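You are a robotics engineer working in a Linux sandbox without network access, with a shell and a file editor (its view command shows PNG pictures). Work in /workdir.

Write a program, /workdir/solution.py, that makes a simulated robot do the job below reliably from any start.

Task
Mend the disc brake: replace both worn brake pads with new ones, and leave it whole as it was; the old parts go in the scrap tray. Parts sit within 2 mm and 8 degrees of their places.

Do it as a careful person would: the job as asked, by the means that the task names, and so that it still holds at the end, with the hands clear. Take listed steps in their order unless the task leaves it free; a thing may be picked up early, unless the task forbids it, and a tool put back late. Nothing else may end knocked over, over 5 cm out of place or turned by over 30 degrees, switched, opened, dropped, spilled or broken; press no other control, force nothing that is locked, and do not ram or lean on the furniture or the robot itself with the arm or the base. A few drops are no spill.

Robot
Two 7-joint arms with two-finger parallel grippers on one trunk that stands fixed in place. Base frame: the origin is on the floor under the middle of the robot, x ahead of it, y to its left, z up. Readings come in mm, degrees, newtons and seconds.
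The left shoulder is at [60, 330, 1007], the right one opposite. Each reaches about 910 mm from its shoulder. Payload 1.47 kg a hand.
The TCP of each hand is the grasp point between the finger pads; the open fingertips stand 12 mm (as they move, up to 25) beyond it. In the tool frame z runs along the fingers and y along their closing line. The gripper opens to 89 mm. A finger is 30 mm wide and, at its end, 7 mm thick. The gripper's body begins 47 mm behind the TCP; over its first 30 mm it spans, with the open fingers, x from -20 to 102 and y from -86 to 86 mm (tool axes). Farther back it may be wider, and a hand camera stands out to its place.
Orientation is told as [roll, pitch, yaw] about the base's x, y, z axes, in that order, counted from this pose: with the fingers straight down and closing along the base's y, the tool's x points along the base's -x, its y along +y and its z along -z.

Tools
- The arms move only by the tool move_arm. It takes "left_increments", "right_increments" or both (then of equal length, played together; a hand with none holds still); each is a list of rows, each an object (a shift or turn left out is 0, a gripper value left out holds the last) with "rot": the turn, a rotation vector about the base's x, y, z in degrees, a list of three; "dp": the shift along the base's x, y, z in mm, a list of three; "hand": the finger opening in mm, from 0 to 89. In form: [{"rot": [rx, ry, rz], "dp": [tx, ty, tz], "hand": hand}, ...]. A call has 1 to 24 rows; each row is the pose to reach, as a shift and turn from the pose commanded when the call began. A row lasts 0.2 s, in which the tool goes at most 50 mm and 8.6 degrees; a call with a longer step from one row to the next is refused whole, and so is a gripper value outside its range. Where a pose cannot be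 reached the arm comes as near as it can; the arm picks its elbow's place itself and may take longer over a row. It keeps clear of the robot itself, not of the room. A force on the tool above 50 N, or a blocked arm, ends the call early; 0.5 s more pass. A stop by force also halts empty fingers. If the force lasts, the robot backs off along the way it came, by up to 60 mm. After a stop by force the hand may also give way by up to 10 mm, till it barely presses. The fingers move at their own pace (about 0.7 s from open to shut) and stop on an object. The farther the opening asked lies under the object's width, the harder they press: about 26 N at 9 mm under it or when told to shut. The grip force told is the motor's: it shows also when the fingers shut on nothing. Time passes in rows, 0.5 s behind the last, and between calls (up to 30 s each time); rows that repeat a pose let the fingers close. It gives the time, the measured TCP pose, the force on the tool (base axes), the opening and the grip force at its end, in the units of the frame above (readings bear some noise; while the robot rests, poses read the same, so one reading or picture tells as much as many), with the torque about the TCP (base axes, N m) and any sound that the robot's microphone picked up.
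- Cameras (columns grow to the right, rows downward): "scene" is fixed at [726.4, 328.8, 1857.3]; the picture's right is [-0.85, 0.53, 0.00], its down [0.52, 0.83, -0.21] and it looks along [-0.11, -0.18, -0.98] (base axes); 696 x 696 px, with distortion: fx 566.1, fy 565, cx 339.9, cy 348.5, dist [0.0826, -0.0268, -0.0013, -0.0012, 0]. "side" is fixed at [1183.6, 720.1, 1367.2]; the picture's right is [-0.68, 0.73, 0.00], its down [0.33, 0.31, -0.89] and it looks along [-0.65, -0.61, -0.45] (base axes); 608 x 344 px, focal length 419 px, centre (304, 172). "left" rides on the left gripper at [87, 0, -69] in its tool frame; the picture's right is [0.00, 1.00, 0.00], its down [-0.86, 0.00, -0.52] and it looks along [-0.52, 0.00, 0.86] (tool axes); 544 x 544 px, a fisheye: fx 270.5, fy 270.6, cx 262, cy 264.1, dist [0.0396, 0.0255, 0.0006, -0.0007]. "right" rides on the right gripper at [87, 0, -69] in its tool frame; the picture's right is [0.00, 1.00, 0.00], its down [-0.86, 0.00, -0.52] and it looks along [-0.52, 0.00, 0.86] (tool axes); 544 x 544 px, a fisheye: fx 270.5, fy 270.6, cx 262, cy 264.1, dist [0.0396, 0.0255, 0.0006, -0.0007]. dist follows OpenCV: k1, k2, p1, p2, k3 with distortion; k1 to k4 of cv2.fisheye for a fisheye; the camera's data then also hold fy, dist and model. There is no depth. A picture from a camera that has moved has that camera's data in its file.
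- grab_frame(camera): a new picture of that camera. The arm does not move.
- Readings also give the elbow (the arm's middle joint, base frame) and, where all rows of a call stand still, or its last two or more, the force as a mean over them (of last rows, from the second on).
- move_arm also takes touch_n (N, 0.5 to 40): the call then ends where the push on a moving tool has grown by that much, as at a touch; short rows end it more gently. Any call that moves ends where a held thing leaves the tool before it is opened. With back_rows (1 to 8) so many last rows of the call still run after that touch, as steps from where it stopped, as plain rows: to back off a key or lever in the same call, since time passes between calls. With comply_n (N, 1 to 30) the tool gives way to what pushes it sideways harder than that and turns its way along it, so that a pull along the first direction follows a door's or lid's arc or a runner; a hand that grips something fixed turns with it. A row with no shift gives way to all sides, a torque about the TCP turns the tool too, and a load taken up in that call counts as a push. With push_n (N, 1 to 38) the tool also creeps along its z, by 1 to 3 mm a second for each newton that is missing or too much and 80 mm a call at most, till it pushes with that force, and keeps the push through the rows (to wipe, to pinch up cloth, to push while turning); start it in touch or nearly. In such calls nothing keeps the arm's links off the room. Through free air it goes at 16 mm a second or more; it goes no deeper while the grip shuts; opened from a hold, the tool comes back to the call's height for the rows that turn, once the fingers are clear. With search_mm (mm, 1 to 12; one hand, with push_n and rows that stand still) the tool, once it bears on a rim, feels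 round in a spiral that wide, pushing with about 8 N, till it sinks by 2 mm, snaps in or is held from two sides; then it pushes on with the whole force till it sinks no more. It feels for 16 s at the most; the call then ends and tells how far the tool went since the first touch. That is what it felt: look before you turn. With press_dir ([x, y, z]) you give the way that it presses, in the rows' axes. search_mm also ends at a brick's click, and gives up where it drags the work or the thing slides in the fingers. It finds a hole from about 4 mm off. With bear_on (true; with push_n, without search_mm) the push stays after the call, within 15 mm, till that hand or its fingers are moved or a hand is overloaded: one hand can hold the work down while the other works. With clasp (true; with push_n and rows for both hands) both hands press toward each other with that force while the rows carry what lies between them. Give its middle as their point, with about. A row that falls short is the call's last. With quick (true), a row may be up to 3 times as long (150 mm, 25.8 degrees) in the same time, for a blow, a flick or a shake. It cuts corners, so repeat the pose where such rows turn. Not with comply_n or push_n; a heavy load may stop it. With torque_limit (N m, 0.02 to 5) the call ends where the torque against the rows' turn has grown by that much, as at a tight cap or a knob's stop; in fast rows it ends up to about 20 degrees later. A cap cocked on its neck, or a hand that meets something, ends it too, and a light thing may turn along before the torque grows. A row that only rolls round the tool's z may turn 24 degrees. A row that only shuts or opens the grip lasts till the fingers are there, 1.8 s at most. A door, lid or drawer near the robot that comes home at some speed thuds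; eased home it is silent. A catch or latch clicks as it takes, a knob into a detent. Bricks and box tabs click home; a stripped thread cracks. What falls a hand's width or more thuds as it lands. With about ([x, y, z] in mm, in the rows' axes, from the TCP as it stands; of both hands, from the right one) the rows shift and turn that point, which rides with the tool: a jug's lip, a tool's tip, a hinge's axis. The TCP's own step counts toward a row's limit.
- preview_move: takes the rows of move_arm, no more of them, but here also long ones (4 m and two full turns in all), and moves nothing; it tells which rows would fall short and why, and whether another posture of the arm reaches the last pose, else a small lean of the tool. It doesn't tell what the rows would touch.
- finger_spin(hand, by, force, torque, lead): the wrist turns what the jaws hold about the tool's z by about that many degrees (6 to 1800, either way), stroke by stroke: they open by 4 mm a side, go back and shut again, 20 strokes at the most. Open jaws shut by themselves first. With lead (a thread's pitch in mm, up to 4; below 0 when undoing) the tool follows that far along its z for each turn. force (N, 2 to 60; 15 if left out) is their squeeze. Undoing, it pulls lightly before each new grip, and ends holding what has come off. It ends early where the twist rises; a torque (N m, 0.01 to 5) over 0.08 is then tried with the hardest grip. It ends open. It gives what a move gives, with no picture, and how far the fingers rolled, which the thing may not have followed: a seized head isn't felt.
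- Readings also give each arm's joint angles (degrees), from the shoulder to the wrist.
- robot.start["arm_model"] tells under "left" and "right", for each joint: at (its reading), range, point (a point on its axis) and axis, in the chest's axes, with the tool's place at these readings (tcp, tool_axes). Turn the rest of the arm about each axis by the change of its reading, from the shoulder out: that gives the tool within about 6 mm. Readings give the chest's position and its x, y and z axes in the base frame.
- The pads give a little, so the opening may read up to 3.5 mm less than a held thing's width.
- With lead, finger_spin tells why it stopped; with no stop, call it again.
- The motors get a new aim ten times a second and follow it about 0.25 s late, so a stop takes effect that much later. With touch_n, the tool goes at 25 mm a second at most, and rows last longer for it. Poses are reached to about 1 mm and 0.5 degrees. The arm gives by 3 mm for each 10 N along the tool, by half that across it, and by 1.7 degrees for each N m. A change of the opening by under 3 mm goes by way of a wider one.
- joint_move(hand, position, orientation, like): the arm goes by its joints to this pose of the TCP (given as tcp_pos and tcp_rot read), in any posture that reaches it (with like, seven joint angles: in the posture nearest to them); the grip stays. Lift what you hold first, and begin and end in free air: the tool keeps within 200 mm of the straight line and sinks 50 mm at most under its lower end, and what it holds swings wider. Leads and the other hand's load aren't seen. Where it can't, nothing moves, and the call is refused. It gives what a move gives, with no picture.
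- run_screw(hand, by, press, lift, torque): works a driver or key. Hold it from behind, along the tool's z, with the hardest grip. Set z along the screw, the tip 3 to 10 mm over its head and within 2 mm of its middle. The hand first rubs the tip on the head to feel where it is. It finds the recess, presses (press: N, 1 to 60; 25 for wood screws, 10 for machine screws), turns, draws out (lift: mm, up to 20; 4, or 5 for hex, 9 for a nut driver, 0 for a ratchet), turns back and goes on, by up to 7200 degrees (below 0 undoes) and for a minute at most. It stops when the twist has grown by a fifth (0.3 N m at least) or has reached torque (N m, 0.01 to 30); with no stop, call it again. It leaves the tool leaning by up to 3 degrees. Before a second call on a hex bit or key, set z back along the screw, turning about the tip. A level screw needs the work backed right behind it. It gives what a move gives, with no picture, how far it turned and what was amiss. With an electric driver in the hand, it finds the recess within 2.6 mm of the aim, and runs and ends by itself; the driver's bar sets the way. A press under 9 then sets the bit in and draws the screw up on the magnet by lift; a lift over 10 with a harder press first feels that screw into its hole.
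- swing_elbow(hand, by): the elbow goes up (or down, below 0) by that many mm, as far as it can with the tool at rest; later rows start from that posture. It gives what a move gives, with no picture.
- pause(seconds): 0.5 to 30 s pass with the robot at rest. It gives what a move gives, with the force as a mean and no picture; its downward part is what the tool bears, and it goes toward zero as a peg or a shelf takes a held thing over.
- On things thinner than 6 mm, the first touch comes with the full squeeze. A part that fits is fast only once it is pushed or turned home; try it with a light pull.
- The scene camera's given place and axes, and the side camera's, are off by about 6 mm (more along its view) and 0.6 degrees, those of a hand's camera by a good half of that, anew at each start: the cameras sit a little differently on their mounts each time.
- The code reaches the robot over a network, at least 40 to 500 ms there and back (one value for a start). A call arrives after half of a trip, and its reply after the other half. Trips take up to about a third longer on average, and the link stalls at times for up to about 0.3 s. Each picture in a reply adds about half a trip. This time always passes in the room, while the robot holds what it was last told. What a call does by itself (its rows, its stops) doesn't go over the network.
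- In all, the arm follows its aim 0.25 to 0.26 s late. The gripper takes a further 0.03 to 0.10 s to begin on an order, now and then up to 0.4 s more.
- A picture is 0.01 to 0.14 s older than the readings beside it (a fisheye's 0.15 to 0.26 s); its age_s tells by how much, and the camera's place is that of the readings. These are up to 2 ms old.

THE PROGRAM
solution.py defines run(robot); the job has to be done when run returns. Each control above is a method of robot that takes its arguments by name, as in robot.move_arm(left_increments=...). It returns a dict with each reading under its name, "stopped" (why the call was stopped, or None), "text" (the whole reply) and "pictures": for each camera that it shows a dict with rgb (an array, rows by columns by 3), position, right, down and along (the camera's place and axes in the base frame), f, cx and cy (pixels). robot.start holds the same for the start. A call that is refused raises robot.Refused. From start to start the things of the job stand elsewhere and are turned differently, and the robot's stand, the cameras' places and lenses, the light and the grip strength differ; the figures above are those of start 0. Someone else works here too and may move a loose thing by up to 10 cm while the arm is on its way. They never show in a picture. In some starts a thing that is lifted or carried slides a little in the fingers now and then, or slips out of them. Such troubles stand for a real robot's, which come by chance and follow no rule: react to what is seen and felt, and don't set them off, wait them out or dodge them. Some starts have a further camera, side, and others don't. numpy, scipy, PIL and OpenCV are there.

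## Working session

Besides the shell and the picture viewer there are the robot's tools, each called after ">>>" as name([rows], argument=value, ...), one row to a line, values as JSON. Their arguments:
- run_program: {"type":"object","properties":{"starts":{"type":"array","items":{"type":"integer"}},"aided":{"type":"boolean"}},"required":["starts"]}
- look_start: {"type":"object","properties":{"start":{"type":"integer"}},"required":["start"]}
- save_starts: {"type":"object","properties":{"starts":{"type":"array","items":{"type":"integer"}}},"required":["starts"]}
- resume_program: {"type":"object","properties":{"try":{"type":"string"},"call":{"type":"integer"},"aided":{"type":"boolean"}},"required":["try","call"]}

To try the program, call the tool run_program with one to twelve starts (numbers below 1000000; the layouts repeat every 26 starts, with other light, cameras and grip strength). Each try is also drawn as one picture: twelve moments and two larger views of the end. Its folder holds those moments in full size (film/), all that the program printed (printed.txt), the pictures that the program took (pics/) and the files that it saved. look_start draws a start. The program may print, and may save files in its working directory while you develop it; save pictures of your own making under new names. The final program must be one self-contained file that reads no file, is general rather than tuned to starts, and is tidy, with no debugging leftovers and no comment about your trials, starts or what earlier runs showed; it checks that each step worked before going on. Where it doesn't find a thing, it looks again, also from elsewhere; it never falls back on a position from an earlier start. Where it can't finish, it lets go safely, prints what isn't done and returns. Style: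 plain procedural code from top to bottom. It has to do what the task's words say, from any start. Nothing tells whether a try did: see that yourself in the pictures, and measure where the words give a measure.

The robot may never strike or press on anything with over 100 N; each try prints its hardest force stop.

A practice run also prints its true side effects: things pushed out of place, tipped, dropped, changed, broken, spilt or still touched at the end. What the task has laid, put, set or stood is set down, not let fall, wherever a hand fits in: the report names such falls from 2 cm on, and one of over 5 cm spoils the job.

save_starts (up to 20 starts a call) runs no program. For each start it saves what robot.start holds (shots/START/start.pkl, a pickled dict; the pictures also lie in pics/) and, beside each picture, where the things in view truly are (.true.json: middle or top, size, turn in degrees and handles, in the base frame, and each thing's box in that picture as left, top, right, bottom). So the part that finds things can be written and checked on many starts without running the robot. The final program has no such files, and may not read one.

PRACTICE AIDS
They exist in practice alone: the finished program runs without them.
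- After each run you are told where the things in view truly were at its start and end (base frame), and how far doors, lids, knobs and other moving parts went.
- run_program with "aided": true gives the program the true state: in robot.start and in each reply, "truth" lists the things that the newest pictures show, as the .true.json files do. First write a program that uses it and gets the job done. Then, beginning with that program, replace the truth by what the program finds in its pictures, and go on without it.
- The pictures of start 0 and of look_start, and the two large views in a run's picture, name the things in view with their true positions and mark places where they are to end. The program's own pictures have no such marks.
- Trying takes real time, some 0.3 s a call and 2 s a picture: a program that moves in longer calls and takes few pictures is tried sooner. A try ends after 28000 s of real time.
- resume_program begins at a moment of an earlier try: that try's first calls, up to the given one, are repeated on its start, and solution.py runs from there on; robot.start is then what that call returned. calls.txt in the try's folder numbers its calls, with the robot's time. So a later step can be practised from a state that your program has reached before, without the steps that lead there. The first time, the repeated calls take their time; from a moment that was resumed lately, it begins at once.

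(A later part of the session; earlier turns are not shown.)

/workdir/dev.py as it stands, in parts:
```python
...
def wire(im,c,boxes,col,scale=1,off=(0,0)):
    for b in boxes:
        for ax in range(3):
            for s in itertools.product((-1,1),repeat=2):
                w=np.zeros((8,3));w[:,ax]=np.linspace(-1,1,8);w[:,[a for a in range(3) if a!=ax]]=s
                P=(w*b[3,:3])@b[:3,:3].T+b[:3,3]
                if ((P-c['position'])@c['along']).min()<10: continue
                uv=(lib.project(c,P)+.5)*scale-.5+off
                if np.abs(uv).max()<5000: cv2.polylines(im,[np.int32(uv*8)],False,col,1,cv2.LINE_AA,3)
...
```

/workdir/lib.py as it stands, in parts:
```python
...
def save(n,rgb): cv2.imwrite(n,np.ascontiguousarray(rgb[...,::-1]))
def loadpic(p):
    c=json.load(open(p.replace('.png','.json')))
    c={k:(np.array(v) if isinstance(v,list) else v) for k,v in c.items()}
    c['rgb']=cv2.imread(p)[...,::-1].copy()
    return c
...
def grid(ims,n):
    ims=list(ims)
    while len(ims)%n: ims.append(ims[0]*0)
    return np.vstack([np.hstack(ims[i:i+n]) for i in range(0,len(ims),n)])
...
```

View /workdir/v/a.png

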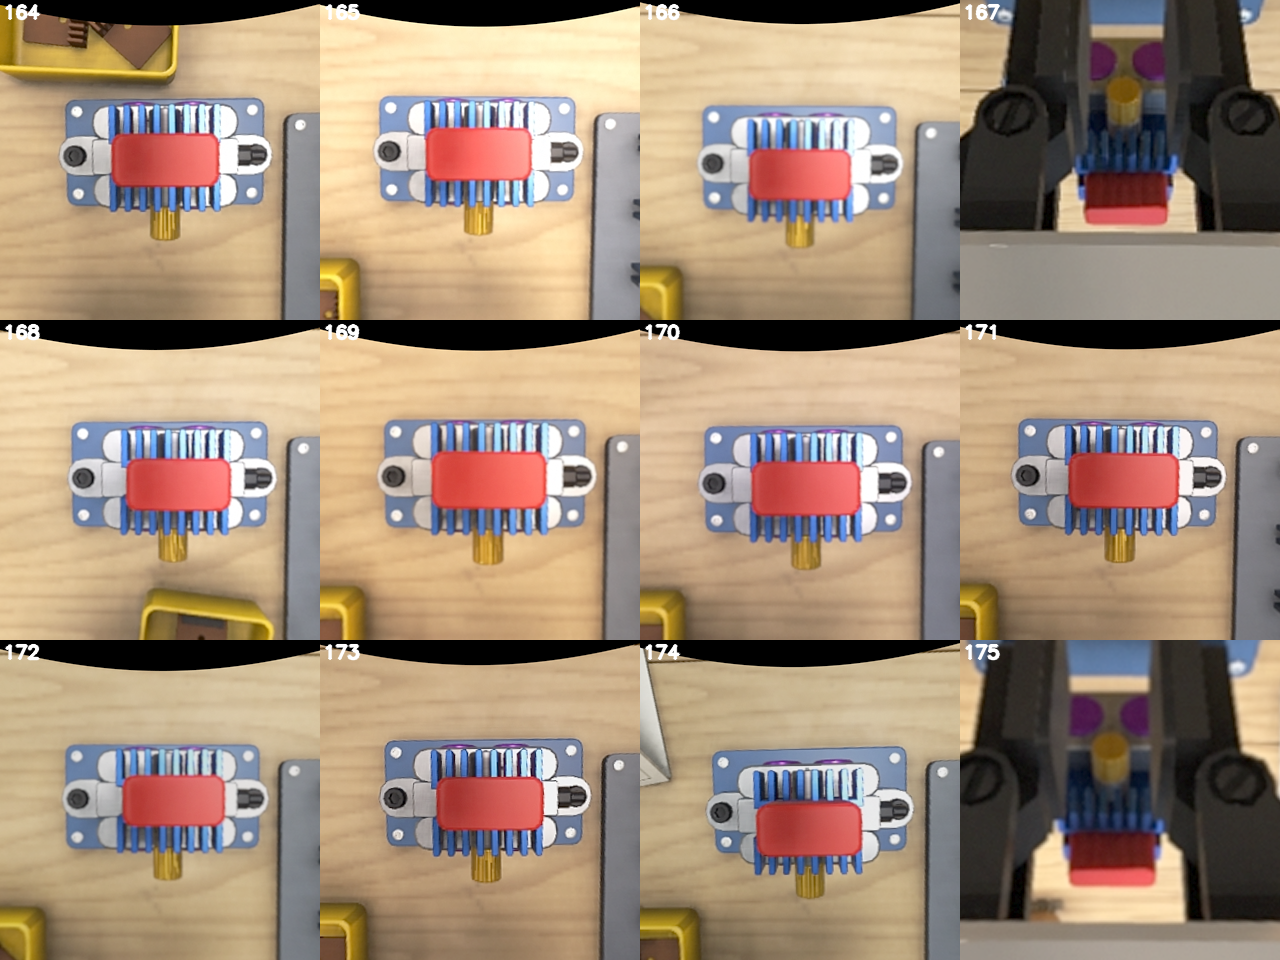

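>>> run_program(starts=[176,177,178,179,180,181,182,183,184,185,186,187])

```text
start 176: the program ran to its end; ended at 689 s after 365 calls; force stops 0; side effects: none; picture: runs/035_start176/film.png
truly, at the start (base frame, mm): pad spacer middle [450.0, 10.0, 920.0], turned -90.0 degrees; new brake pad middle [420.0, -47.0, 835.0], turned 76.0 degrees; new brake pad middle [537.0, -10.0, 827.0], turned 7.0 degrees; pad pin middle [444.0, 10.0, 915.0], turned -90.0 degrees; worn brake pad middle [460.0, 10.0, 911.0], turned -90.0 degrees; worn brake pad middle [440.0, 10.0, 911.0], turned 90.0 degrees; scrap top [335.0, 145.0, 824.0], turned -90.0 degrees; leaflet middle [472.0, 387.0, 953.0], turned -87.0 degrees; spray bottle trigger middle [680.0, -169.0, 1000.0], turned to -0.0 degrees (shut 0.0, open 20.0); scrap tray middle [335.0, 145.0, 835.0], turned -90.0 degrees; spray bottle middle [670.0, -140.0, 932.0], turned 110.0 degrees
truly, at the end (base frame, mm): pad spacer middle [450.0, 10.0, 920.0], turned -90.0 degrees; new brake pad middle [441.0, 10.0, 911.0], turned 90.0 degrees; new brake pad middle [459.0, 10.0, 911.0], turned -90.0 degrees; pad pin middle [445.0, 10.0, 915.0], turned -90.0 degrees; worn brake pad middle [333.0, 176.0, 830.0], turned 0.0 degrees; worn brake pad middle [334.0, 123.0, 830.0], turned -178.0 degrees; scrap top [334.0, 145.0, 824.0], turned -90.0 degrees; leaflet middle [472.0, 387.0, 953.0], turned -87.0 degrees
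truly, parts that move: spray bottle trigger turns from 0 (shut) to 20 (open) degrees: -0 at the start, -0 to -0 on the way, -0 at the end; sliding jaw slides from 0 (shut) to 125 (open) mm: 0 at the start, 0 to 0 on the way, 0 at the end
The brake has its new pads, and the worn ones are in the scrap tray.

start 177: the program ran to its end; ended at 892 s after 440 calls; force stops 0; side effects: none; picture: runs/035_start177/film.png
truly, at the start (base frame, mm): pad spacer middle [660.0, -50.0, 920.0], turned 180.0 degrees; new brake pad middle [660.0, -166.0, 827.0], turned 21.0 degrees; new brake pad middle [597.0, -129.0, 827.0], turned -111.0 degrees; pad pin middle [660.0, -45.0, 915.0], turned 180.0 degrees; worn brake pad middle [660.0, -60.0, 911.0], turned 180.0 degrees; worn brake pad middle [660.0, -41.0, 911.0], turned 0.0 degrees; scrap top [674.0, 66.0, 824.0], turned -160.0 degrees; spray bottle trigger middle [481.0, -281.0, 1000.0], turned to -0.0 degrees (shut 0.0, open 20.0); spray bottle middle [510.0, -270.0, 932.0], turned 20.0 degrees
truly, at the end (base frame, mm): pad spacer middle [661.0, -51.0, 920.0], turned 180.0 degrees; new brake pad middle [660.0, -59.0, 911.0], turned 180.0 degrees; new brake pad middle [660.0, -41.0, 911.0], turned 0.0 degrees; pad pin middle [660.0, -45.0, 915.0], turned 180.0 degrees; worn brake pad middle [702.0, 77.0, 827.0], turned 110.0 degrees; worn brake pad middle [658.0, 54.0, 830.0], turned 155.0 degrees; scrap top [674.0, 66.0, 824.0], turned -160.0 degrees; spray bottle trigger middle [481.0, -281.0, 1000.0], turned to -0.0 degrees (shut 0.0, open 20.0); spray bottle middle [510.0, -270.0, 932.0], turned 20.0 degrees; parts brush middle [560.0, -410.0, 837.0], turned -170.0 degrees
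truly, parts that move: spray bottle trigger turns from 0 (shut) to 20 (open) degrees: -0 at the start, -0 to -0 on the way, -0 at the end; sliding jaw slides from 0 (shut) to 125 (open) mm: 0 at the start, 0 to 0 on the way, 0 at the end
Setback: the left arm was stopped on its way: stopped (left hand): the held thing left the tool; the commanded pose is now the measured one
Setback: the second new pad did not come away in the fingers
The brake has its new pads, and the worn ones are in the scrap tray.

start 178: the program ran to its end; ended at 714 s after 361 calls; force stops 0; side effects: none; picture: runs/035_start178/film.png
truly, at the start (base frame, mm): pad spacer middle [467.0, -467.0, 920.0], turned 135.0 degrees; new brake pad middle [471.0, -574.0, 827.0], turned -128.0 degrees; new brake pad middle [414.0, -268.0, 833.0], turned -3.0 degrees; pad pin middle [471.0, -463.0, 915.0], turned 135.0 degrees; worn brake pad middle [460.0, -473.0, 911.0], turned 135.0 degrees; worn brake pad middle [473.0, -460.0, 911.0], turned -45.0 degrees; scrap top [562.0, -401.0, 824.0], turned 178.0 degrees; spray bottle trigger middle [177.0, -503.0, 1000.0], turned to -0.0 degrees (shut 0.0, open 20.0); spray bottle middle [205.0, -516.0, 932.0], turned -25.0 degrees; scrap tray middle [562.0, -401.0, 835.0], turned 178.0 degrees
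truly, at the end (base frame, mm): pad spacer middle [467.0, -467.0, 920.0], turned 135.0 degrees; new brake pad middle [460.0, -473.0, 911.0], turned 135.0 degrees; new brake pad middle [473.0, -461.0, 911.0], turned -45.0 degrees; pad pin middle [471.0, -463.0, 915.0], turned 135.0 degrees; worn brake pad middle [588.0, -392.0, 830.0], turned -54.0 degrees; worn brake pad middle [541.0, -407.0, 830.0], turned 135.0 degrees; scrap top [562.0, -401.0, 824.0], turned 178.0 degrees; spray bottle trigger middle [177.0, -503.0, 1000.0], turned to -0.0 degrees (shut 0.0, open 20.0); spray bottle middle [205.0, -516.0, 932.0], turned -25.0 degrees; parts brush middle [141.0, -651.0, 837.0], turned 145.0 degrees
truly, parts that move: spray bottle trigger turns from 0 (shut) to 20 (open) degrees: -0 at the start, -0 to -0 on the way, -0 at the end; sliding jaw slides from 0 (shut) to 125 (open) mm: 0 at the start, 0 to 0 on the way, 0 at the end
The brake has its new pads, and the worn ones are in the scrap tray.

start 179: the program ran to its end; ended at 1262 s after 589 calls; force stops 0; side effects: none; picture: runs/035_start179/film.png
truly, at the start (base frame, mm): pad spacer middle [660.0, 50.0, 920.0], turned 180.0 degrees; new brake pad middle [584.0, 165.0, 833.0], turned -96.0 degrees; new brake pad middle [590.0, 119.0, 833.0], turned 144.0 degrees; pad pin middle [660.0, 56.0, 915.0], turned -180.0 degrees; worn brake pad middle [660.0, 40.0, 911.0], turned -180.0 degrees; worn brake pad middle [660.0, 60.0, 911.0], turned 0.0 degrees; scrap top [691.0, -29.0, 824.0], turned 177.0 degrees; spray bottle trigger middle [481.0, -180.0, 1000.0], turned to -0.0 degrees (shut 0.0, open 20.0); spray bottle middle [510.0, -170.0, 932.0], turned 20.0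 degrees; parts brush middle [560.0, -310.0, 837.0], turned -170.0 degrees
truly, at the end (base frame, mm): pad spacer middle [660.0, 50.0, 920.0], turned -180.0 degrees; new brake pad middle [660.0, 59.0, 911.0], turned 0.0 degrees; new brake pad middle [660.0, 41.0, 911.0], turned 180.0 degrees; pad pin middle [660.0, 56.0, 915.0], turned -180.0 degrees; worn brake pad middle [716.0, -39.0, 827.0], turned 40.0 degrees; worn brake pad middle [668.0, -18.0, 830.0], turned -124.0 degrees; scrap top [691.0, -29.0, 824.0], turned 177.0 degrees; spray bottle trigger middle [481.0, -180.0, 1000.0], turned to -0.0 degrees (shut 0.0, open 20.0); grip paste tin middle [540.0, -470.0, 833.0], turned -180.0 degrees
truly, parts that move: spray bottle trigger turns from 0 (shut) to 20 (open) degrees: -0 at the start, -0 to -0 on the way, -0 at the end; sliding jaw slides from 0 (shut) to 125 (open) mm: 0 at the start, 0 to 0 on the way, 0 at the end; parts scale tare button slides from 0 (shut) to 2 (open) mm: -0 at the start, -0 to -0 on the way, -0 at the end
Setback: the pin is nowhere to be seen
Setback: the pin is nowhere to be seen
The brake has its new pads, and the worn ones are in the scrap tray.

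start 180: the program ran to its end; ended at 710 s after 387 calls; force stops 0; side effects: none; picture: runs/035_start180/film.png
truly, at the start (base frame, mm): pad spacer middle [608.0, -28.0, 920.0], turned -135.0 degrees; new brake pad middle [626.0, -145.0, 827.0], turned -102.0 degrees; new brake pad middle [669.0, 81.0, 827.0], turned 36.0 degrees; pad pin middle [604.0, -24.0, 915.0], turned -135.0 degrees; worn brake pad middle [615.0, -35.0, 911.0], turned -135.0 degrees; worn brake pad middle [601.0, -21.0, 911.0], turned 45.0 degrees; scrap top [530.0, 52.0, 824.0], turned -96.0 degrees; scrap tray middle [530.0, 52.0, 835.0], turned -96.0 degrees; spray bottle trigger middle [645.0, -318.0, 1000.0], turned to -0.0 degrees (shut 0.0, open 20.0); spray bottle middle [658.0, -290.0, 932.0], turned 65.0 degrees
truly, at the end (base frame, mm): pad spacer middle [609.0, -28.0, 920.0], turned -135.0 degrees; new brake pad middle [602.0, -22.0, 911.0], turned 45.0 degrees; new brake pad middle [615.0, -34.0, 911.0], turned -135.0 degrees; pad pin middle [604.0, -24.0, 915.0], turned -135.0 degrees; worn brake pad middle [535.0, 31.0, 830.0], turned -141.0 degrees; worn brake pad middle [529.0, 83.0, 830.0], turned -6.0 degrees; scrap top [530.0, 52.0, 824.0], turned -96.0 degrees; spray bottle trigger middle [645.0, -318.0, 1000.0], turned to -0.0 degrees (shut 0.0, open 20.0)
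truly, parts that move: spray bottle trigger turns from 0 (shut) to 20 (open) degrees: -0 at the start, -0 to -0 on the way, -0 at the end; sliding jaw slides from 0 (shut) to 125 (open) mm: 0 at the start, 0 to 0 on the way, 0 at the end
The brake has its new pads, and the worn ones are in the scrap tray.

start 181: the program ran to its end; ended at 430 s after 267 calls; force stops 0; side effects: br spacer on the floor; picture: runs/035_start181/film.png
truly, at the start (base frame, mm): pad spacer middle [650.0, 10.0, 920.0], turned -90.0 degrees; new brake pad middle [648.0, -132.0, 843.0], turned -81.0 degrees; new brake pad middle [570.0, -160.0, 826.0], turned 149.0 degrees; pad pin middle [644.0, 10.0, 915.0], turned -90.0 degrees; worn brake pad middle [660.0, 10.0, 911.0], turned -90.0 degrees; worn brake pad middle [640.0, 10.0, 911.0], turned 90.0 degrees; scrap top [535.0, 145.0, 824.0], turned -90.0 degrees; scrap tray middle [535.0, 145.0, 835.0], turned -90.0 degrees
truly, at the end (base frame, mm): pad spacer middle [963.0, -865.0, 5.0], turned 1.0 degrees; new brake pad middle [616.0, -115.0, 849.0], turned -90.0 degrees; new brake pad middle [570.0, -160.0, 826.0], turned 149.0 degrees; pad pin middle [531.0, -115.0, 842.0], turned -88.0 degrees; worn brake pad middle [660.0, 10.0, 911.0], turned -90.0 degrees; worn brake pad middle [640.0, 10.0, 911.0], turned 90.0 degrees; scrap top [535.0, 145.0, 824.0], turned -90.0 degrees
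truly, parts that move: spray bottle trigger turns from 0 (shut) to 20 (open) degrees: -0 at the start, -0 to -0 on the way, -0 at the end; sliding jaw slides from 0 (shut) to 125 (open) mm: 0 at the start, 0 to 0 on the way, 0 at the end
Setback: the spacer has slipped out
Setback: the spacer is nowhere to be seen
Setback: the spacer is nowhere to be seen
Setback: the spacer is nowhere to be seen
Setback: the spacer is nowhere to be seen
Not done: spacer to the rack, first worn pad to the tray, second worn pad to the tray, first new pad to the brake, second new pad to the brake, spacer to the brake, pin to the brake

start 182: the program ran to its end; ended at 774 s after 411 calls; force stops 0; side effects: none; picture: runs/035_start182/film.png
truly, at the start (base frame, mm): pad spacer middle [550.0, 10.0, 920.0], turned -90.0 degrees; new brake pad middle [560.0, -63.0, 835.0], turned 117.0 degrees; new brake pad middle [593.0, 40.0, 833.0], turned 117.0 degrees; pad pin middle [544.0, 10.0, 915.0], turned -90.0 degrees; worn brake pad middle [560.0, 10.0, 911.0], turned -90.0 degrees; worn brake pad middle [540.0, 10.0, 911.0], turned 90.0 degrees; scrap top [427.0, 24.0, 824.0], turned 36.0 degrees; scrap tray middle [427.0, 24.0, 835.0], turned 36.0 degrees; leaflet middle [548.0, 409.0, 953.0], turned -94.0 degrees
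truly, at the end (base frame, mm): pad spacer middle [550.0, 10.0, 920.0], turned -90.0 degrees; new brake pad middle [541.0, 10.0, 911.0], turned 90.0 degrees; new brake pad middle [559.0, 10.0, 911.0], turned -90.0 degrees; pad pin middle [545.0, 10.0, 915.0], turned -90.0 degrees; worn brake pad middle [452.0, 42.0, 830.0], turned -54.0 degrees; worn brake pad middle [412.0, 7.0, 830.0], turned 170.0 degrees; scrap top [427.0, 24.0, 824.0], turned 36.0 degrees; leaflet middle [548.0, 409.0, 953.0], turned -94.0 degrees
truly, parts that move: spray bottle trigger turns from 0 (shut) to 20 (open) degrees: -0 at the start, -0 to -0 on the way, -0 at the end; sliding jaw slides from 0 (shut) to 125 (open) mm: 0 at the start, 0 to 0 on the way, 0 at the end
The brake has its new pads, and the worn ones are in the scrap tray.

start 183: the program ran to its end; ended at 867 s after 535 calls; force stops 0; side effects: none; picture: runs/035_start183/film.png
truly, at the start (base frame, mm): pad spacer middle [400.0, 60.0, 920.0], turned -90.0 degrees; new brake pad middle [380.0, 137.0, 832.0], turned 108.0 degrees; new brake pad middle [272.0, -100.0, 835.0], turned -28.0 degrees; pad pin middle [394.0, 60.0, 915.0], turned -90.0 degrees; worn brake pad middle [410.0, 60.0, 911.0], turned -90.0 degrees; worn brake pad middle [390.0, 60.0, 911.0], turned 90.0 degrees; scrap top [285.0, 195.0, 824.0], turned -90.0 degrees; leaflet middle [504.0, 421.0, 953.0], turned -88.0 degrees; scrap tray middle [285.0, 195.0, 835.0], turned -90.0 degrees; spray bottle trigger middle [630.0, -119.0, 1000.0], turned to -0.0 degrees (shut 0.0, open 20.0); spray bottle middle [620.0, -90.0, 932.0], turned 110.0 degrees
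truly, at the end (base frame, mm): pad spacer middle [400.0, 60.0, 920.0], turned -90.0 degrees; new brake pad middle [391.0, 60.0, 911.0], turned 90.0 degrees; new brake pad middle [409.0, 60.0, 911.0], turned -90.0 degrees; pad pin middle [395.0, 60.0, 915.0], turned -90.0 degrees; worn brake pad middle [286.0, 226.0, 830.0], turned 0.0 degrees; worn brake pad middle [285.0, 173.0, 830.0], turned 180.0 degrees; scrap top [285.0, 196.0, 824.0], turned -90.0 degrees; leaflet middle [504.0, 421.0, 953.0], turned -88.0 degrees; scrap tray middle [285.0, 196.0, 835.0], turned -90.0 degrees
truly, parts that move: spray bottle trigger turns from 0 (shut) to 20 (open) degrees: -0 at the start, -0 to -0 on the way, -0 at the end; sliding jaw slides from 0 (shut) to 125 (open) mm: 0 at the start, 0 to 0 on the way, 0 at the end
Setback: the first new pad did not go into its place
Setback: the first new pad did not go into its place
Setback: the first new pad did not go into its place
Setback: the first new pad has slipped out
The brake has its new pads, and the worn ones are in the scrap tray.

start 184: the program ran to its end; ended at 650 s after 330 calls; force stops 0; side effects: none; picture: runs/035_start184/film.png
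truly, at the start (base frame, mm): pad spacer middle [660.0, -100.0, 920.0], turned 180.0 degrees; new brake pad middle [689.0, -63.0, 835.0], turned -37.0 degrees; new brake pad middle [481.0, 1.0, 828.0], turned -179.0 degrees; pad pin middle [660.0, -95.0, 915.0], turned 180.0 degrees; worn brake pad middle [660.0, -110.0, 911.0], turned 180.0 degrees; worn brake pad middle [660.0, -91.0, 911.0], turned 0.0 degrees; scrap top [795.0, 15.0, 824.0], turned 180.0 degrees; spray bottle trigger middle [481.0, -331.0, 1000.0], turned to -0.0 degrees (shut 0.0, open 20.0); spray bottle middle [510.0, -320.0, 932.0], turned 20.0 degrees
truly, at the end (base frame, mm): pad spacer middle [660.0, -101.0, 920.0], turned -180.0 degrees; new brake pad middle [660.0, -109.0, 911.0], turned 180.0 degrees; new brake pad middle [660.0, -91.0, 911.0], turned 0.0 degrees; pad pin middle [660.0, -95.0, 915.0], turned -180.0 degrees; worn brake pad middle [826.0, 17.0, 830.0], turned -91.0 degrees; worn brake pad middle [769.0, 14.0, 827.0], turned 92.0 degrees; scrap top [796.0, 15.0, 824.0], turned 180.0 degrees; spray bottle trigger middle [481.0, -331.0, 1000.0], turned to -0.0 degrees (shut 0.0, open 20.0); spray bottle middle [510.0, -320.0, 932.0], turned 20.0 degrees; parts brush middle [560.0, -460.0, 837.0], turned -170.0 degrees
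truly, parts that move: spray bottle trigger turns from 0 (shut) to 20 (open) degrees: -0 at the start, -0 to -0 on the way, -0 at the end; sliding jaw slides from 0 (shut) to 125 (open) mm: 0 at the start, 0 to 0 on the way, 0 at the end
The brake has its new pads, and the worn ones are in the scrap tray.

start 185: the program ran to its end; ended at 850 s after 412 calls; force stops 0; side effects: none; picture: runs/035_start185/film.png
truly, at the start (base frame, mm): pad spacer middle [660.0, 50.0, 920.0], turned 180.0 degrees; new brake pad middle [530.0, -38.0, 827.0], turned 163.0 degrees; new brake pad middle [482.0, 148.0, 831.0], turned 47.0 degrees; pad pin middle [660.0, 55.0, 915.0], turned 180.0 degrees; worn brake pad middle [660.0, 40.0, 911.0], turned 180.0 degrees; worn brake pad middle [660.0, 59.0, 911.0], turned 0.0 degrees; scrap top [675.0, -48.0, 824.0], turned 98.0 degrees; spray bottle trigger middle [481.0, -181.0, 1000.0], turned to -0.0 degrees (shut 0.0, open 20.0); spray bottle middle [510.0, -170.0, 932.0], turned 20.0 degrees; parts brush middle [560.0, -310.0, 837.0], turned -170.0 degrees; scrap tray middle [675.0, -48.0, 835.0], turned 98.0 degrees
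truly, at the end (base frame, mm): pad spacer middle [661.0, 50.0, 920.0], turned 180.0 degrees; new brake pad middle [660.0, 41.0, 911.0], turned -180.0 degrees; new brake pad middle [660.0, 59.0, 911.0], turned 0.0 degrees; pad pin middle [660.0, 56.0, 915.0], turned 180.0 degrees; worn brake pad middle [682.0, -77.0, 827.0], turned 9.0 degrees; worn brake pad middle [673.0, -18.0, 830.0], turned -171.0 degrees; scrap top [678.0, -48.0, 824.0], turned 98.0 degrees; spray bottle trigger middle [481.0, -181.0, 1000.0], turned to -0.0 degrees (shut 0.0, open 20.0); grip paste tin middle [540.0, -470.0, 833.0], turned 180.0 degrees
truly, parts that move: spray bottle trigger turns from 0 (shut) to 20 (open) degrees: -0 at the start, -0 to -0 on the way, -0 at the end; sliding jaw slides from 0 (shut) to 125 (open) mm: 0 at the start, 0 to 0 on the way, 0 at the end
Setback: the left arm was stopped on its way: stopped (left hand): the held thing left the tool; the commanded pose is now the measured one
Setback: the second new pad has slipped out
The brake has its new pads, and the worn ones are in the scrap tray.

start 186: the program ran to its end; ended at 850 s after 480 calls; force stops 0; side effects: none; picture: runs/035_start186/film.png
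truly, at the start (base frame, mm): pad spacer middle [573.0, -431.0, 920.0], turned 135.0 degrees; new brake pad middle [678.0, -405.0, 827.0], turned 32.0 degrees; new brake pad middle [615.0, -253.0, 826.0], turned -80.0 degrees; pad pin middle [577.0, -427.0, 915.0], turned 135.0 degrees; worn brake pad middle [566.0, -438.0, 911.0], turned 135.0 degrees; worn brake pad middle [580.0, -425.0, 911.0], turned -45.0 degrees; scrap top [435.0, -392.0, 824.0], turned 136.0 degrees; spray bottle trigger middle [283.0, -468.0, 1000.0], turned to -0.0 degrees (shut 0.0, open 20.0); spray bottle middle [311.0, -481.0, 932.0], turned -25.0 degrees; scrap tray middle [435.0, -392.0, 835.0], turned 136.0 degrees; parts brush middle [247.0, -615.0, 837.0], turned 145.0 degrees
truly, at the end (base frame, mm): pad spacer middle [573.0, -431.0, 920.0], turned 135.0 degrees; new brake pad middle [579.0, -425.0, 911.0], turned -45.0 degrees; new brake pad middle [566.0, -438.0, 911.0], turned 135.0 degrees; pad pin middle [577.0, -427.0, 915.0], turned 136.0 degrees; worn brake pad middle [437.0, -390.0, 827.0], turned 137.0 degrees; worn brake pad middle [432.0, -364.0, 834.0], turned 46.0 degrees; scrap top [435.0, -392.0, 824.0], turned 136.0 degrees; spray bottle trigger middle [283.0, -468.0, 1000.0], turned to -0.0 degrees (shut 0.0, open 20.0); spray bottle middle [311.0, -481.0, 932.0], turned -25.0 degrees; scrap tray middle [435.0, -392.0, 835.0], turned 136.0 degrees; parts brush middle [247.0, -615.0, 837.0], turned 145.0 degrees
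truly, parts that move: spray bottle trigger turns from 0 (shut) to 20 (open) degrees: -0 at the start, -0 to -0 on the way, -0 at the end; sliding jaw slides from 0 (shut) to 125 (open) mm: 0 at the start, 0 to 0 on the way, 0 at the end
Setback: the first worn pad has slid in the fingers
Setback: the first worn pad did not go into its place
Setback: the first worn pad did not go into its place
The brake has its new pads, and the worn ones are in the scrap tray.

start 187: the program ran to its end; ended at 704 s after 391 calls; force stops 0; side effects: none; picture: runs/035_start187/film.png
truly, at the start (base frame, mm): pad spacer middle [660.0, -50.0, 920.0], turned 180.0 degrees; new brake pad middle [605.0, 34.0, 827.0], turned 5.0 degrees; new brake pad middle [573.0, -70.0, 835.0], turned 155.0 degrees; pad pin middle [660.0, -44.0, 915.0], turned -180.0 degrees; worn brake pad middle [660.0, -60.0, 911.0], turned -180.0 degrees; worn brake pad middle [660.0, -40.0, 911.0], turned 0.0 degrees; scrap top [703.0, 54.0, 824.0], turned -57.0 degrees; spray bottle trigger middle [481.0, -280.0, 1000.0], turned to -0.0 degrees (shut 0.0, open 20.0); spray bottle middle [510.0, -270.0, 932.0], turned 20.0 degrees; parts brush middle [560.0, -410.0, 837.0], turned -170.0 degrees
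truly, at the end (base frame, mm): pad spacer middle [660.0, -51.0, 920.0], turned 180.0 degrees; new brake pad middle [660.0, -59.0, 911.0], turned 180.0 degrees; new brake pad middle [660.0, -41.0, 911.0], turned 0.0 degrees; pad pin middle [660.0, -44.0, 915.0], turned 180.0 degrees; worn brake pad middle [721.0, 29.0, 827.0], turned 32.0 degrees; worn brake pad middle [688.0, 79.0, 830.0], turned -147.0 degrees; scrap top [704.0, 54.0, 824.0], turned -57.0 degrees; spray bottle trigger middle [481.0, -280.0, 1000.0], turned to -0.0 degrees (shut 0.0, open 20.0); spray bottle middle [510.0, -270.0, 932.0], turned 20.0 degrees; parts brush middle [560.0, -410.0, 837.0], turned -170.0 degrees
truly, parts that move: spray bottle trigger turns from 0 (shut) to 20 (open) degrees: -0 at the start, -0 to -0 on the way, -0 at the end; sliding jaw slides from 0 (shut) to 125 (open) mm: 0 at the start, 0 to 0 on the way, 0 at the end
The brake has its new pads, and the worn ones are in the scrap tray.
```

```bash
cd /workdir; cmp solution.py runs/035_start187/solution.py && echo same; wc -l runs/035_start181/calls.txt; cut -c1-230 runs/035_start181/calls.txt | sed -n '120,175p'; ls runs/035_start181/pics | grep png | tr '\n' ' '
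```

```text
same
267 runs/035_start181/calls.txt
120 214.8 s pause
121 214.9 s grab_frame
122 217.0 s joint_move
123 218.1 s pause
124 218.2 s grab_frame
125 222.3 s joint_move
126 223.5 s pause
127 223.6 s grab_frame
128 223.8 s grab_frame
129 227.0 s joint_move
130 228.1 s pause
131 228.2 s grab_frame
132 231.4 s joint_move
133 232.5 s pause
134 232.6 s grab_frame
135 236.0 s joint_move
136 237.1 s pause
137 237.2 s grab_frame
138 237.4 s grab_frame
139 242.6 s joint_move
140 243.7 s pause
141 243.9 s grab_frame
142 249.7 s joint_move
143 250.8 s pause
144 250.9 s grab_frame
145 254.9 s joint_move
146 256.0 s pause
147 256.1 s grab_frame
148 256.3 s grab_frame
149 260.5 s joint_move
150 261.6 s pause
151 261.8 s grab_frame
152 265.5 s joint_move
153 266.6 s pause
154 266.7 s grab_frame
155 270.1 s joint_move
156 271.2 s pause
157 271.3 s grab_frame
158 274.9 s joint_move
159 276.0 s pause
160 276.1 s grab_frame
161 279.0 s joint_move
162 280.1 s pause
163 280.2 s grab_frame
164 283.4 s joint_move
165 284.5 s pause
166 284.6 s grab_frame
167 284.8 s grab_frame
168 290.1 s joint_move
169 291.2 s pause
170 291.3 s grab_frame
171 294.8 s joint_move
172 295.9 s pause
173 296.0 s grab_frame
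174 300.1 s joint_move
175 301.1 s pause
000_left.png 000_right.png 000_scene.png 000_side.png 002_scene.png 005_right.png 009_right.png 013_right.png 017_right.png 021_right.png 025_right.png 028_right.png 032_right.png 036_right.png 039_right.png 044_right.png 048_right.png 051_right.png 055_right.png 060_right.png 071_right.png 082_right.png 085_right.png 089_right.png 101_right.png 111_right.png 114_right.png 118_right.png 131_right.png 137_right.png 140_right.png 145_right.png 148_right.png 151_right.png 155_right.png 156_scene.png 159_right.png 162_right.png 166_right.png 167_scene.png 170_right.png 174_right.png 177_right.png 178_scene.png 181_right.png 184_right.png 188_right.png 191_right.png 194_right.png 198_right.png 199_scene.png 202_right.png 205_right.png 209_right.png 210_scene.png 213_right.png 216_right.png 219_right.png 220_scene.png 223_right.png 226_right.png 229_right.png 233_right.png 236_right.png 239_right.png 240_scene.png 243_right.png 246_right.png 249_right.png 250_scene.png 253_right.png 256_right.png 259_right.png 260_scene.png 263_right.png 266_right.png 269_right.png 272_right.png 276_right.png 279_right.png 280_scene.png 283_right.png 286_right.png 289_right.png 290_scene.png 293_right.png 296_right.png 299_right.png 300_scene.png 
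```

View /workdir/runs/035_start181/film.png

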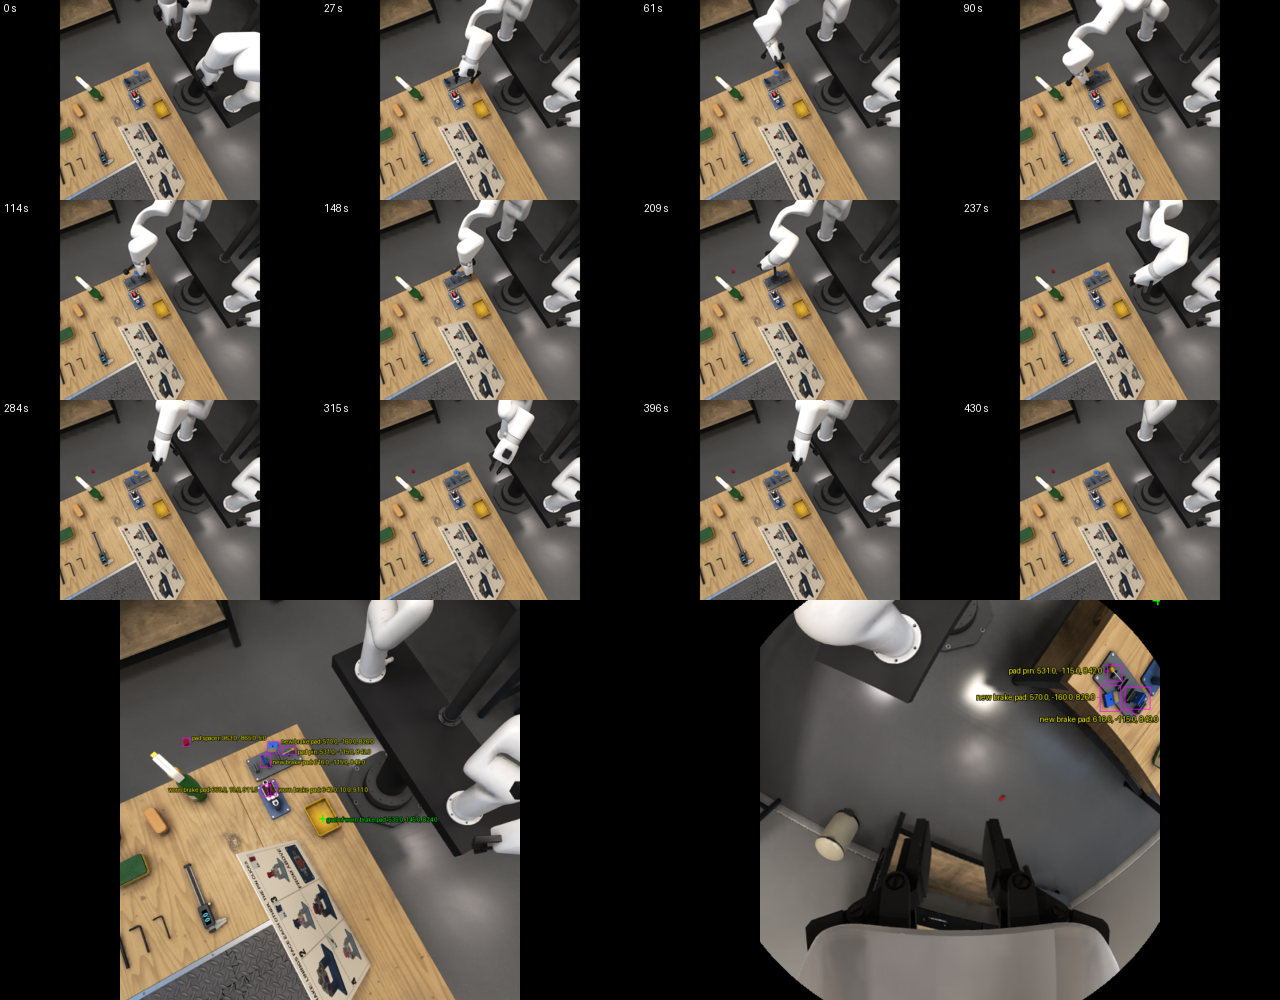

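```bash
cd /workdir; sed -n '96,119p' runs/035_start181/calls.txt; cat > t74.py <<'E'
from dev import *
ims=[]
for n in (131,137,140,145):
    c=loadpic(f'runs/035_start181/pics/{n}_right.png');im=c['rgb'].copy()
    cv2.putText(im,'%d %s'%(n,np.round(c['position'])),(3,18),0,0.6,(255,255,255),2,cv2.LINE_AA);ims.append(im)
save('v/a.png',grid(ims,2))
E
OMP_NUM_THREADS=1 python3 t74.py; ls runs/035_start179/pics | grep png | tr '\n' ' '; grep -c . runs/035_start179/calls.txt
```

```text
96 176.8 s move_arm
97 179.0 s joint_move
98 180.4 s move_arm
99 185.6 s move_arm
100 186.8 s move_arm
101 189.3 s move_arm
102 190.5 s move_arm
103 191.6 s joint_move
104 192.9 s joint_move
105 194.0 s pause
106 194.1 s grab_frame
107 195.8 s pause
108 197.0 s move_arm
109 198.9 s joint_move
110 200.0 s pause
111 200.1 s grab_frame
112 202.9 s joint_move
113 204.0 s pause
114 204.1 s grab_frame
115 206.6 s joint_move
116 209.0 s joint_move
117 210.1 s pause
118 210.2 s grab_frame
119 213.7 s joint_move
000_left.png 000_right.png 000_scene.png 000_side.png 004_scene.png 007_left.png 011_left.png 014_left.png 018_left.png 022_left.png 027_left.png 032_left.png 036_left.png 040_left.png 043_left.png 048_left.png 052_left.png 055_left.png 059_left.png 073_left.png 083_left.png 086_left.png 091_left.png 105_left.png 114_left.png 118_left.png 121_left.png 134_left.png 144_left.png 147_left.png 151_left.png 164_left.png 173_left.png 176_left.png 180_left.png 187_left.png 196_left.png 204_left.png 208_left.png 211_left.png 216_left.png 226_left.png 235_left.png 239_left.png 242_left.png 248_left.png 257_left.png 267_left.png 272_left.png 282_left.png 297_left.png 301_left.png 305_left.png 309_left.png 319_left.png 329_left.png 334_left.png 344_left.png 353_left.png 357_left.png 366_left.png 374_left.png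 378_left.png 383_left.png 387_left.png 391_left.png 394_left.png 397_left.png 398_scene.png 402_left.png 405_left.png 408_left.png 412_left.png 416_left.png 419_left.png 423_left.png 426_left.png 429_left.png 430_scene.png 433_left.png 437_left.png 440_left.png 444_left.png 448_left.png 451_left.png 454_left.png 457_left.png 460_left.png 461_scene.png 467_left.png 475_left.png 478_left.png 482_left.png 486_left.png 490_left.png 493_left.png 497_left.png 500_left.png 501_scene.png 504_left.png 508_left.png 511_left.png 514_left.png 519_left.png 523_left.png 526_left.png 529_left.png 532_left.png 533_scene.png 536_left.png 539_left.png 542_left.png 546_left.png 550_left.png 554_left.png 557_left.png 560_left.png 563_left.png 564_scene.png 568_left.png 571_left.png 574_left.png 580_left.png 584_left.png 588_left.png 591_left.png 594_left.png 597_left.png 598_scene.png 602_left.png 605_left.png 608_left.png 611_left.png 615_left.png 619_left.png 623_left.png 626_left.png 629_left.png 630_scene.png 633_left.png 637_left.png 640_left.png 589
```

View /workdir/v/a.png

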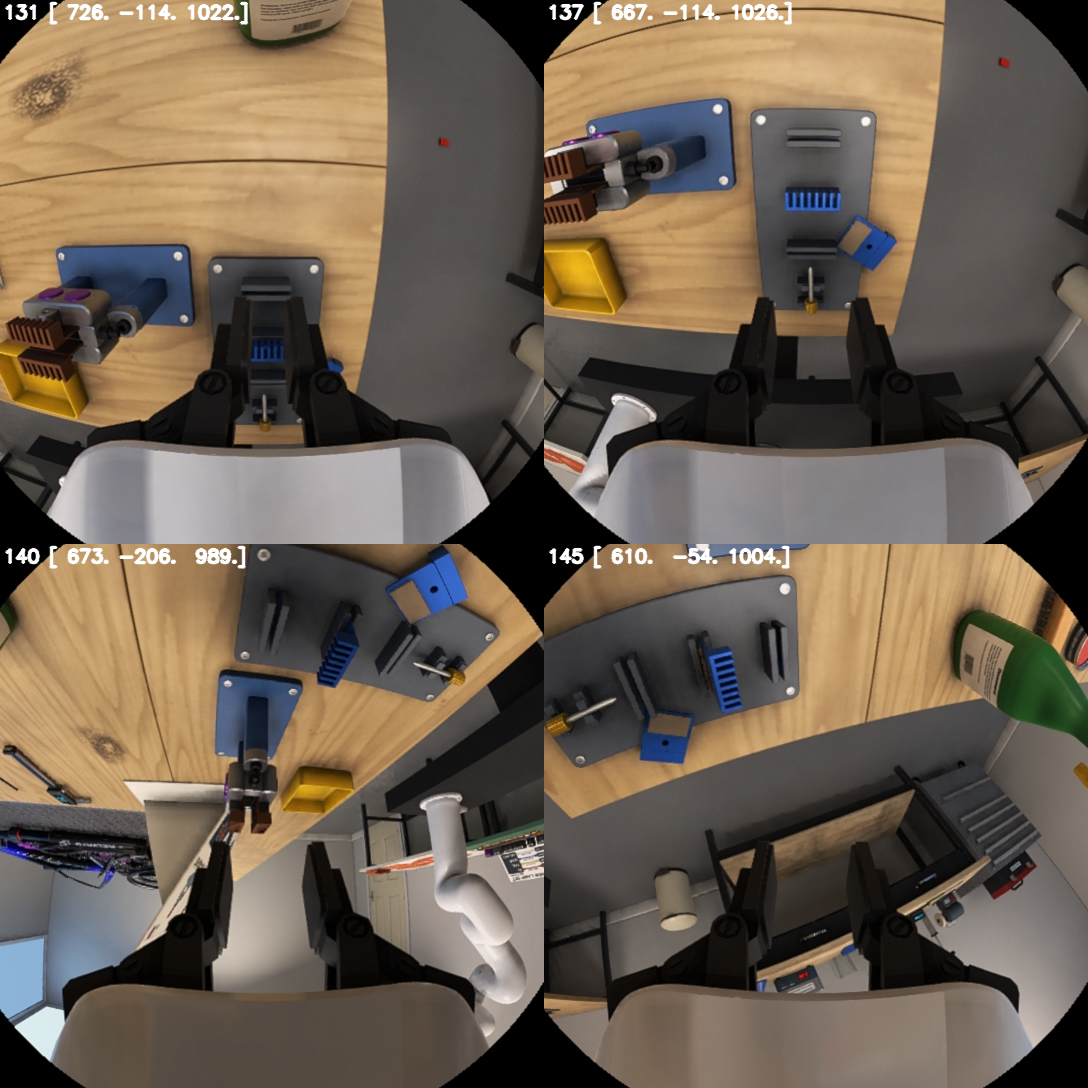

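View /workdir/runs/035_start179/film.png

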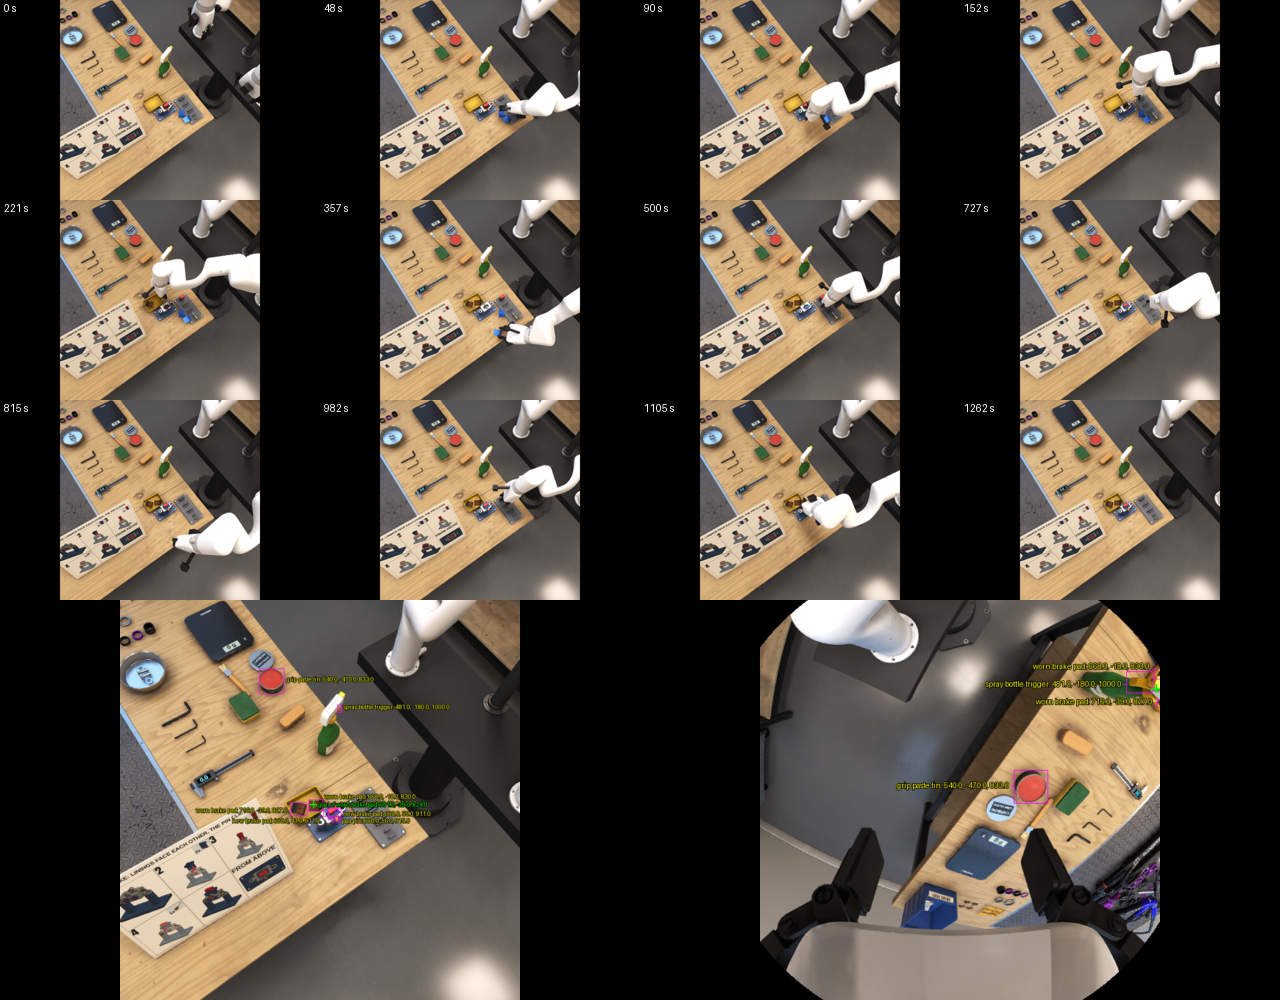

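```bash
cd /workdir && cmp main.py solution.py && echo same && wc -l solution.py && python3 -m py_compile solution.py && echo compiles && grep -nE "open\(|imwrite|pickle|truth|np\.save|\.json" solution.py | head; ls runs | tail -30
```

```text
same
1822 solution.py
compiles
032_start161
032_start162
032_start163
033_start158
033_start161
033_start162
034_start164
034_start165
034_start166
034_start167
034_start168
034_start169
034_start170
034_start171
034_start172
034_start173
034_start174
034_start175
035_start176
035_start177
035_start178
035_start179
035_start180
035_start181
035_start182
035_start183
035_start184
035_start185
035_start186
035_start187
```

>>> run_program(starts=[188,189])

```text
start 188: the program ran to its end; ended at 654 s after 336 calls; force stops 0; side effects: none; picture: runs/036_start188/film.png
truly, at the start (base frame, mm): pad spacer middle [550.0, 10.0, 920.0], turned -90.0 degrees; new brake pad middle [400.0, -171.0, 833.0], turned 40.0 degrees; new brake pad middle [612.0, -136.0, 827.0], turned 74.0 degrees; pad pin middle [544.0, 10.0, 915.0], turned -90.0 degrees; worn brake pad middle [560.0, 10.0, 911.0], turned -90.0 degrees; worn brake pad middle [540.0, 10.0, 911.0], turned 90.0 degrees; scrap top [435.0, 145.0, 824.0], turned -90.0 degrees; scrap tray middle [435.0, 145.0, 835.0], turned -90.0 degrees; leaflet middle [626.0, 304.0, 953.0], turned -89.0 degrees
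truly, at the end (base frame, mm): pad spacer middle [550.0, 11.0, 920.0], turned -90.0 degrees; new brake pad middle [559.0, 10.0, 911.0], turned -90.0 degrees; new brake pad middle [541.0, 10.0, 911.0], turned 90.0 degrees; pad pin middle [544.0, 10.0, 915.0], turned -90.0 degrees; worn brake pad middle [436.0, 175.0, 830.0], turned 2.0 degrees; worn brake pad middle [441.0, 126.0, 830.0], turned -133.0 degrees; scrap top [435.0, 145.0, 824.0], turned -90.0 degrees
truly, parts that move: spray bottle trigger turns from 0 (shut) to 20 (open) degrees: -0 at the start, -0 to -0 on the way, -0 at the end; sliding jaw slides from 0 (shut) to 125 (open) mm: 0 at the start, 0 to 0 on the way, 0 at the end
The brake has its new pads, and the worn ones are in the scrap tray.

start 189: the program ran to its end; ended at 756 s after 384 calls; force stops 0; side effects: none; picture: runs/036_start189/film.png
truly, at the start (base frame, mm): pad spacer middle [550.0, 10.0, 920.0], turned -90.0 degrees; new brake pad middle [586.0, -124.0, 831.0], turned -176.0 degrees; new brake pad middle [447.0, 37.0, 827.0], turned 99.0 degrees; pad pin middle [544.0, 10.0, 915.0], turned -90.0 degrees; worn brake pad middle [560.0, 10.0, 911.0], turned -90.0 degrees; worn brake pad middle [540.0, 10.0, 911.0], turned 90.0 degrees; scrap top [435.0, 145.0, 824.0], turned -90.0 degrees; scrap tray middle [435.0, 145.0, 835.0], turned -90.0 degrees; spray bottle trigger middle [780.0, -169.0, 1000.0], turned to -0.0 degrees (shut 0.0, open 20.0)
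truly, at the end (base frame, mm): pad spacer middle [550.0, 10.0, 920.0], turned -90.0 degrees; new brake pad middle [559.0, 10.0, 911.0], turned -90.0 degrees; new brake pad middle [541.0, 10.0, 911.0], turned 90.0 degrees; pad pin middle [545.0, 10.0, 915.0], turned -90.0 degrees; worn brake pad middle [435.0, 176.0, 830.0], turned 1.0 degrees; worn brake pad middle [442.0, 126.0, 830.0], turned -135.0 degrees; scrap top [436.0, 145.0, 824.0], turned -90.0 degrees; leaflet middle [605.0, 382.0, 953.0], turned -98.0 degrees
truly, parts that move: spray bottle trigger turns from 0 (shut) to 20 (open) degrees: -0 at the start, -0 to -0 on the way, -0 at the end; sliding jaw slides from 0 (shut) to 125 (open) mm: 0 at the start, 0 to 0 on the way, 0 at the end
Setback: the first new pad is no longer where it was
The brake has its new pads, and the worn ones are in the scrap tray.
```

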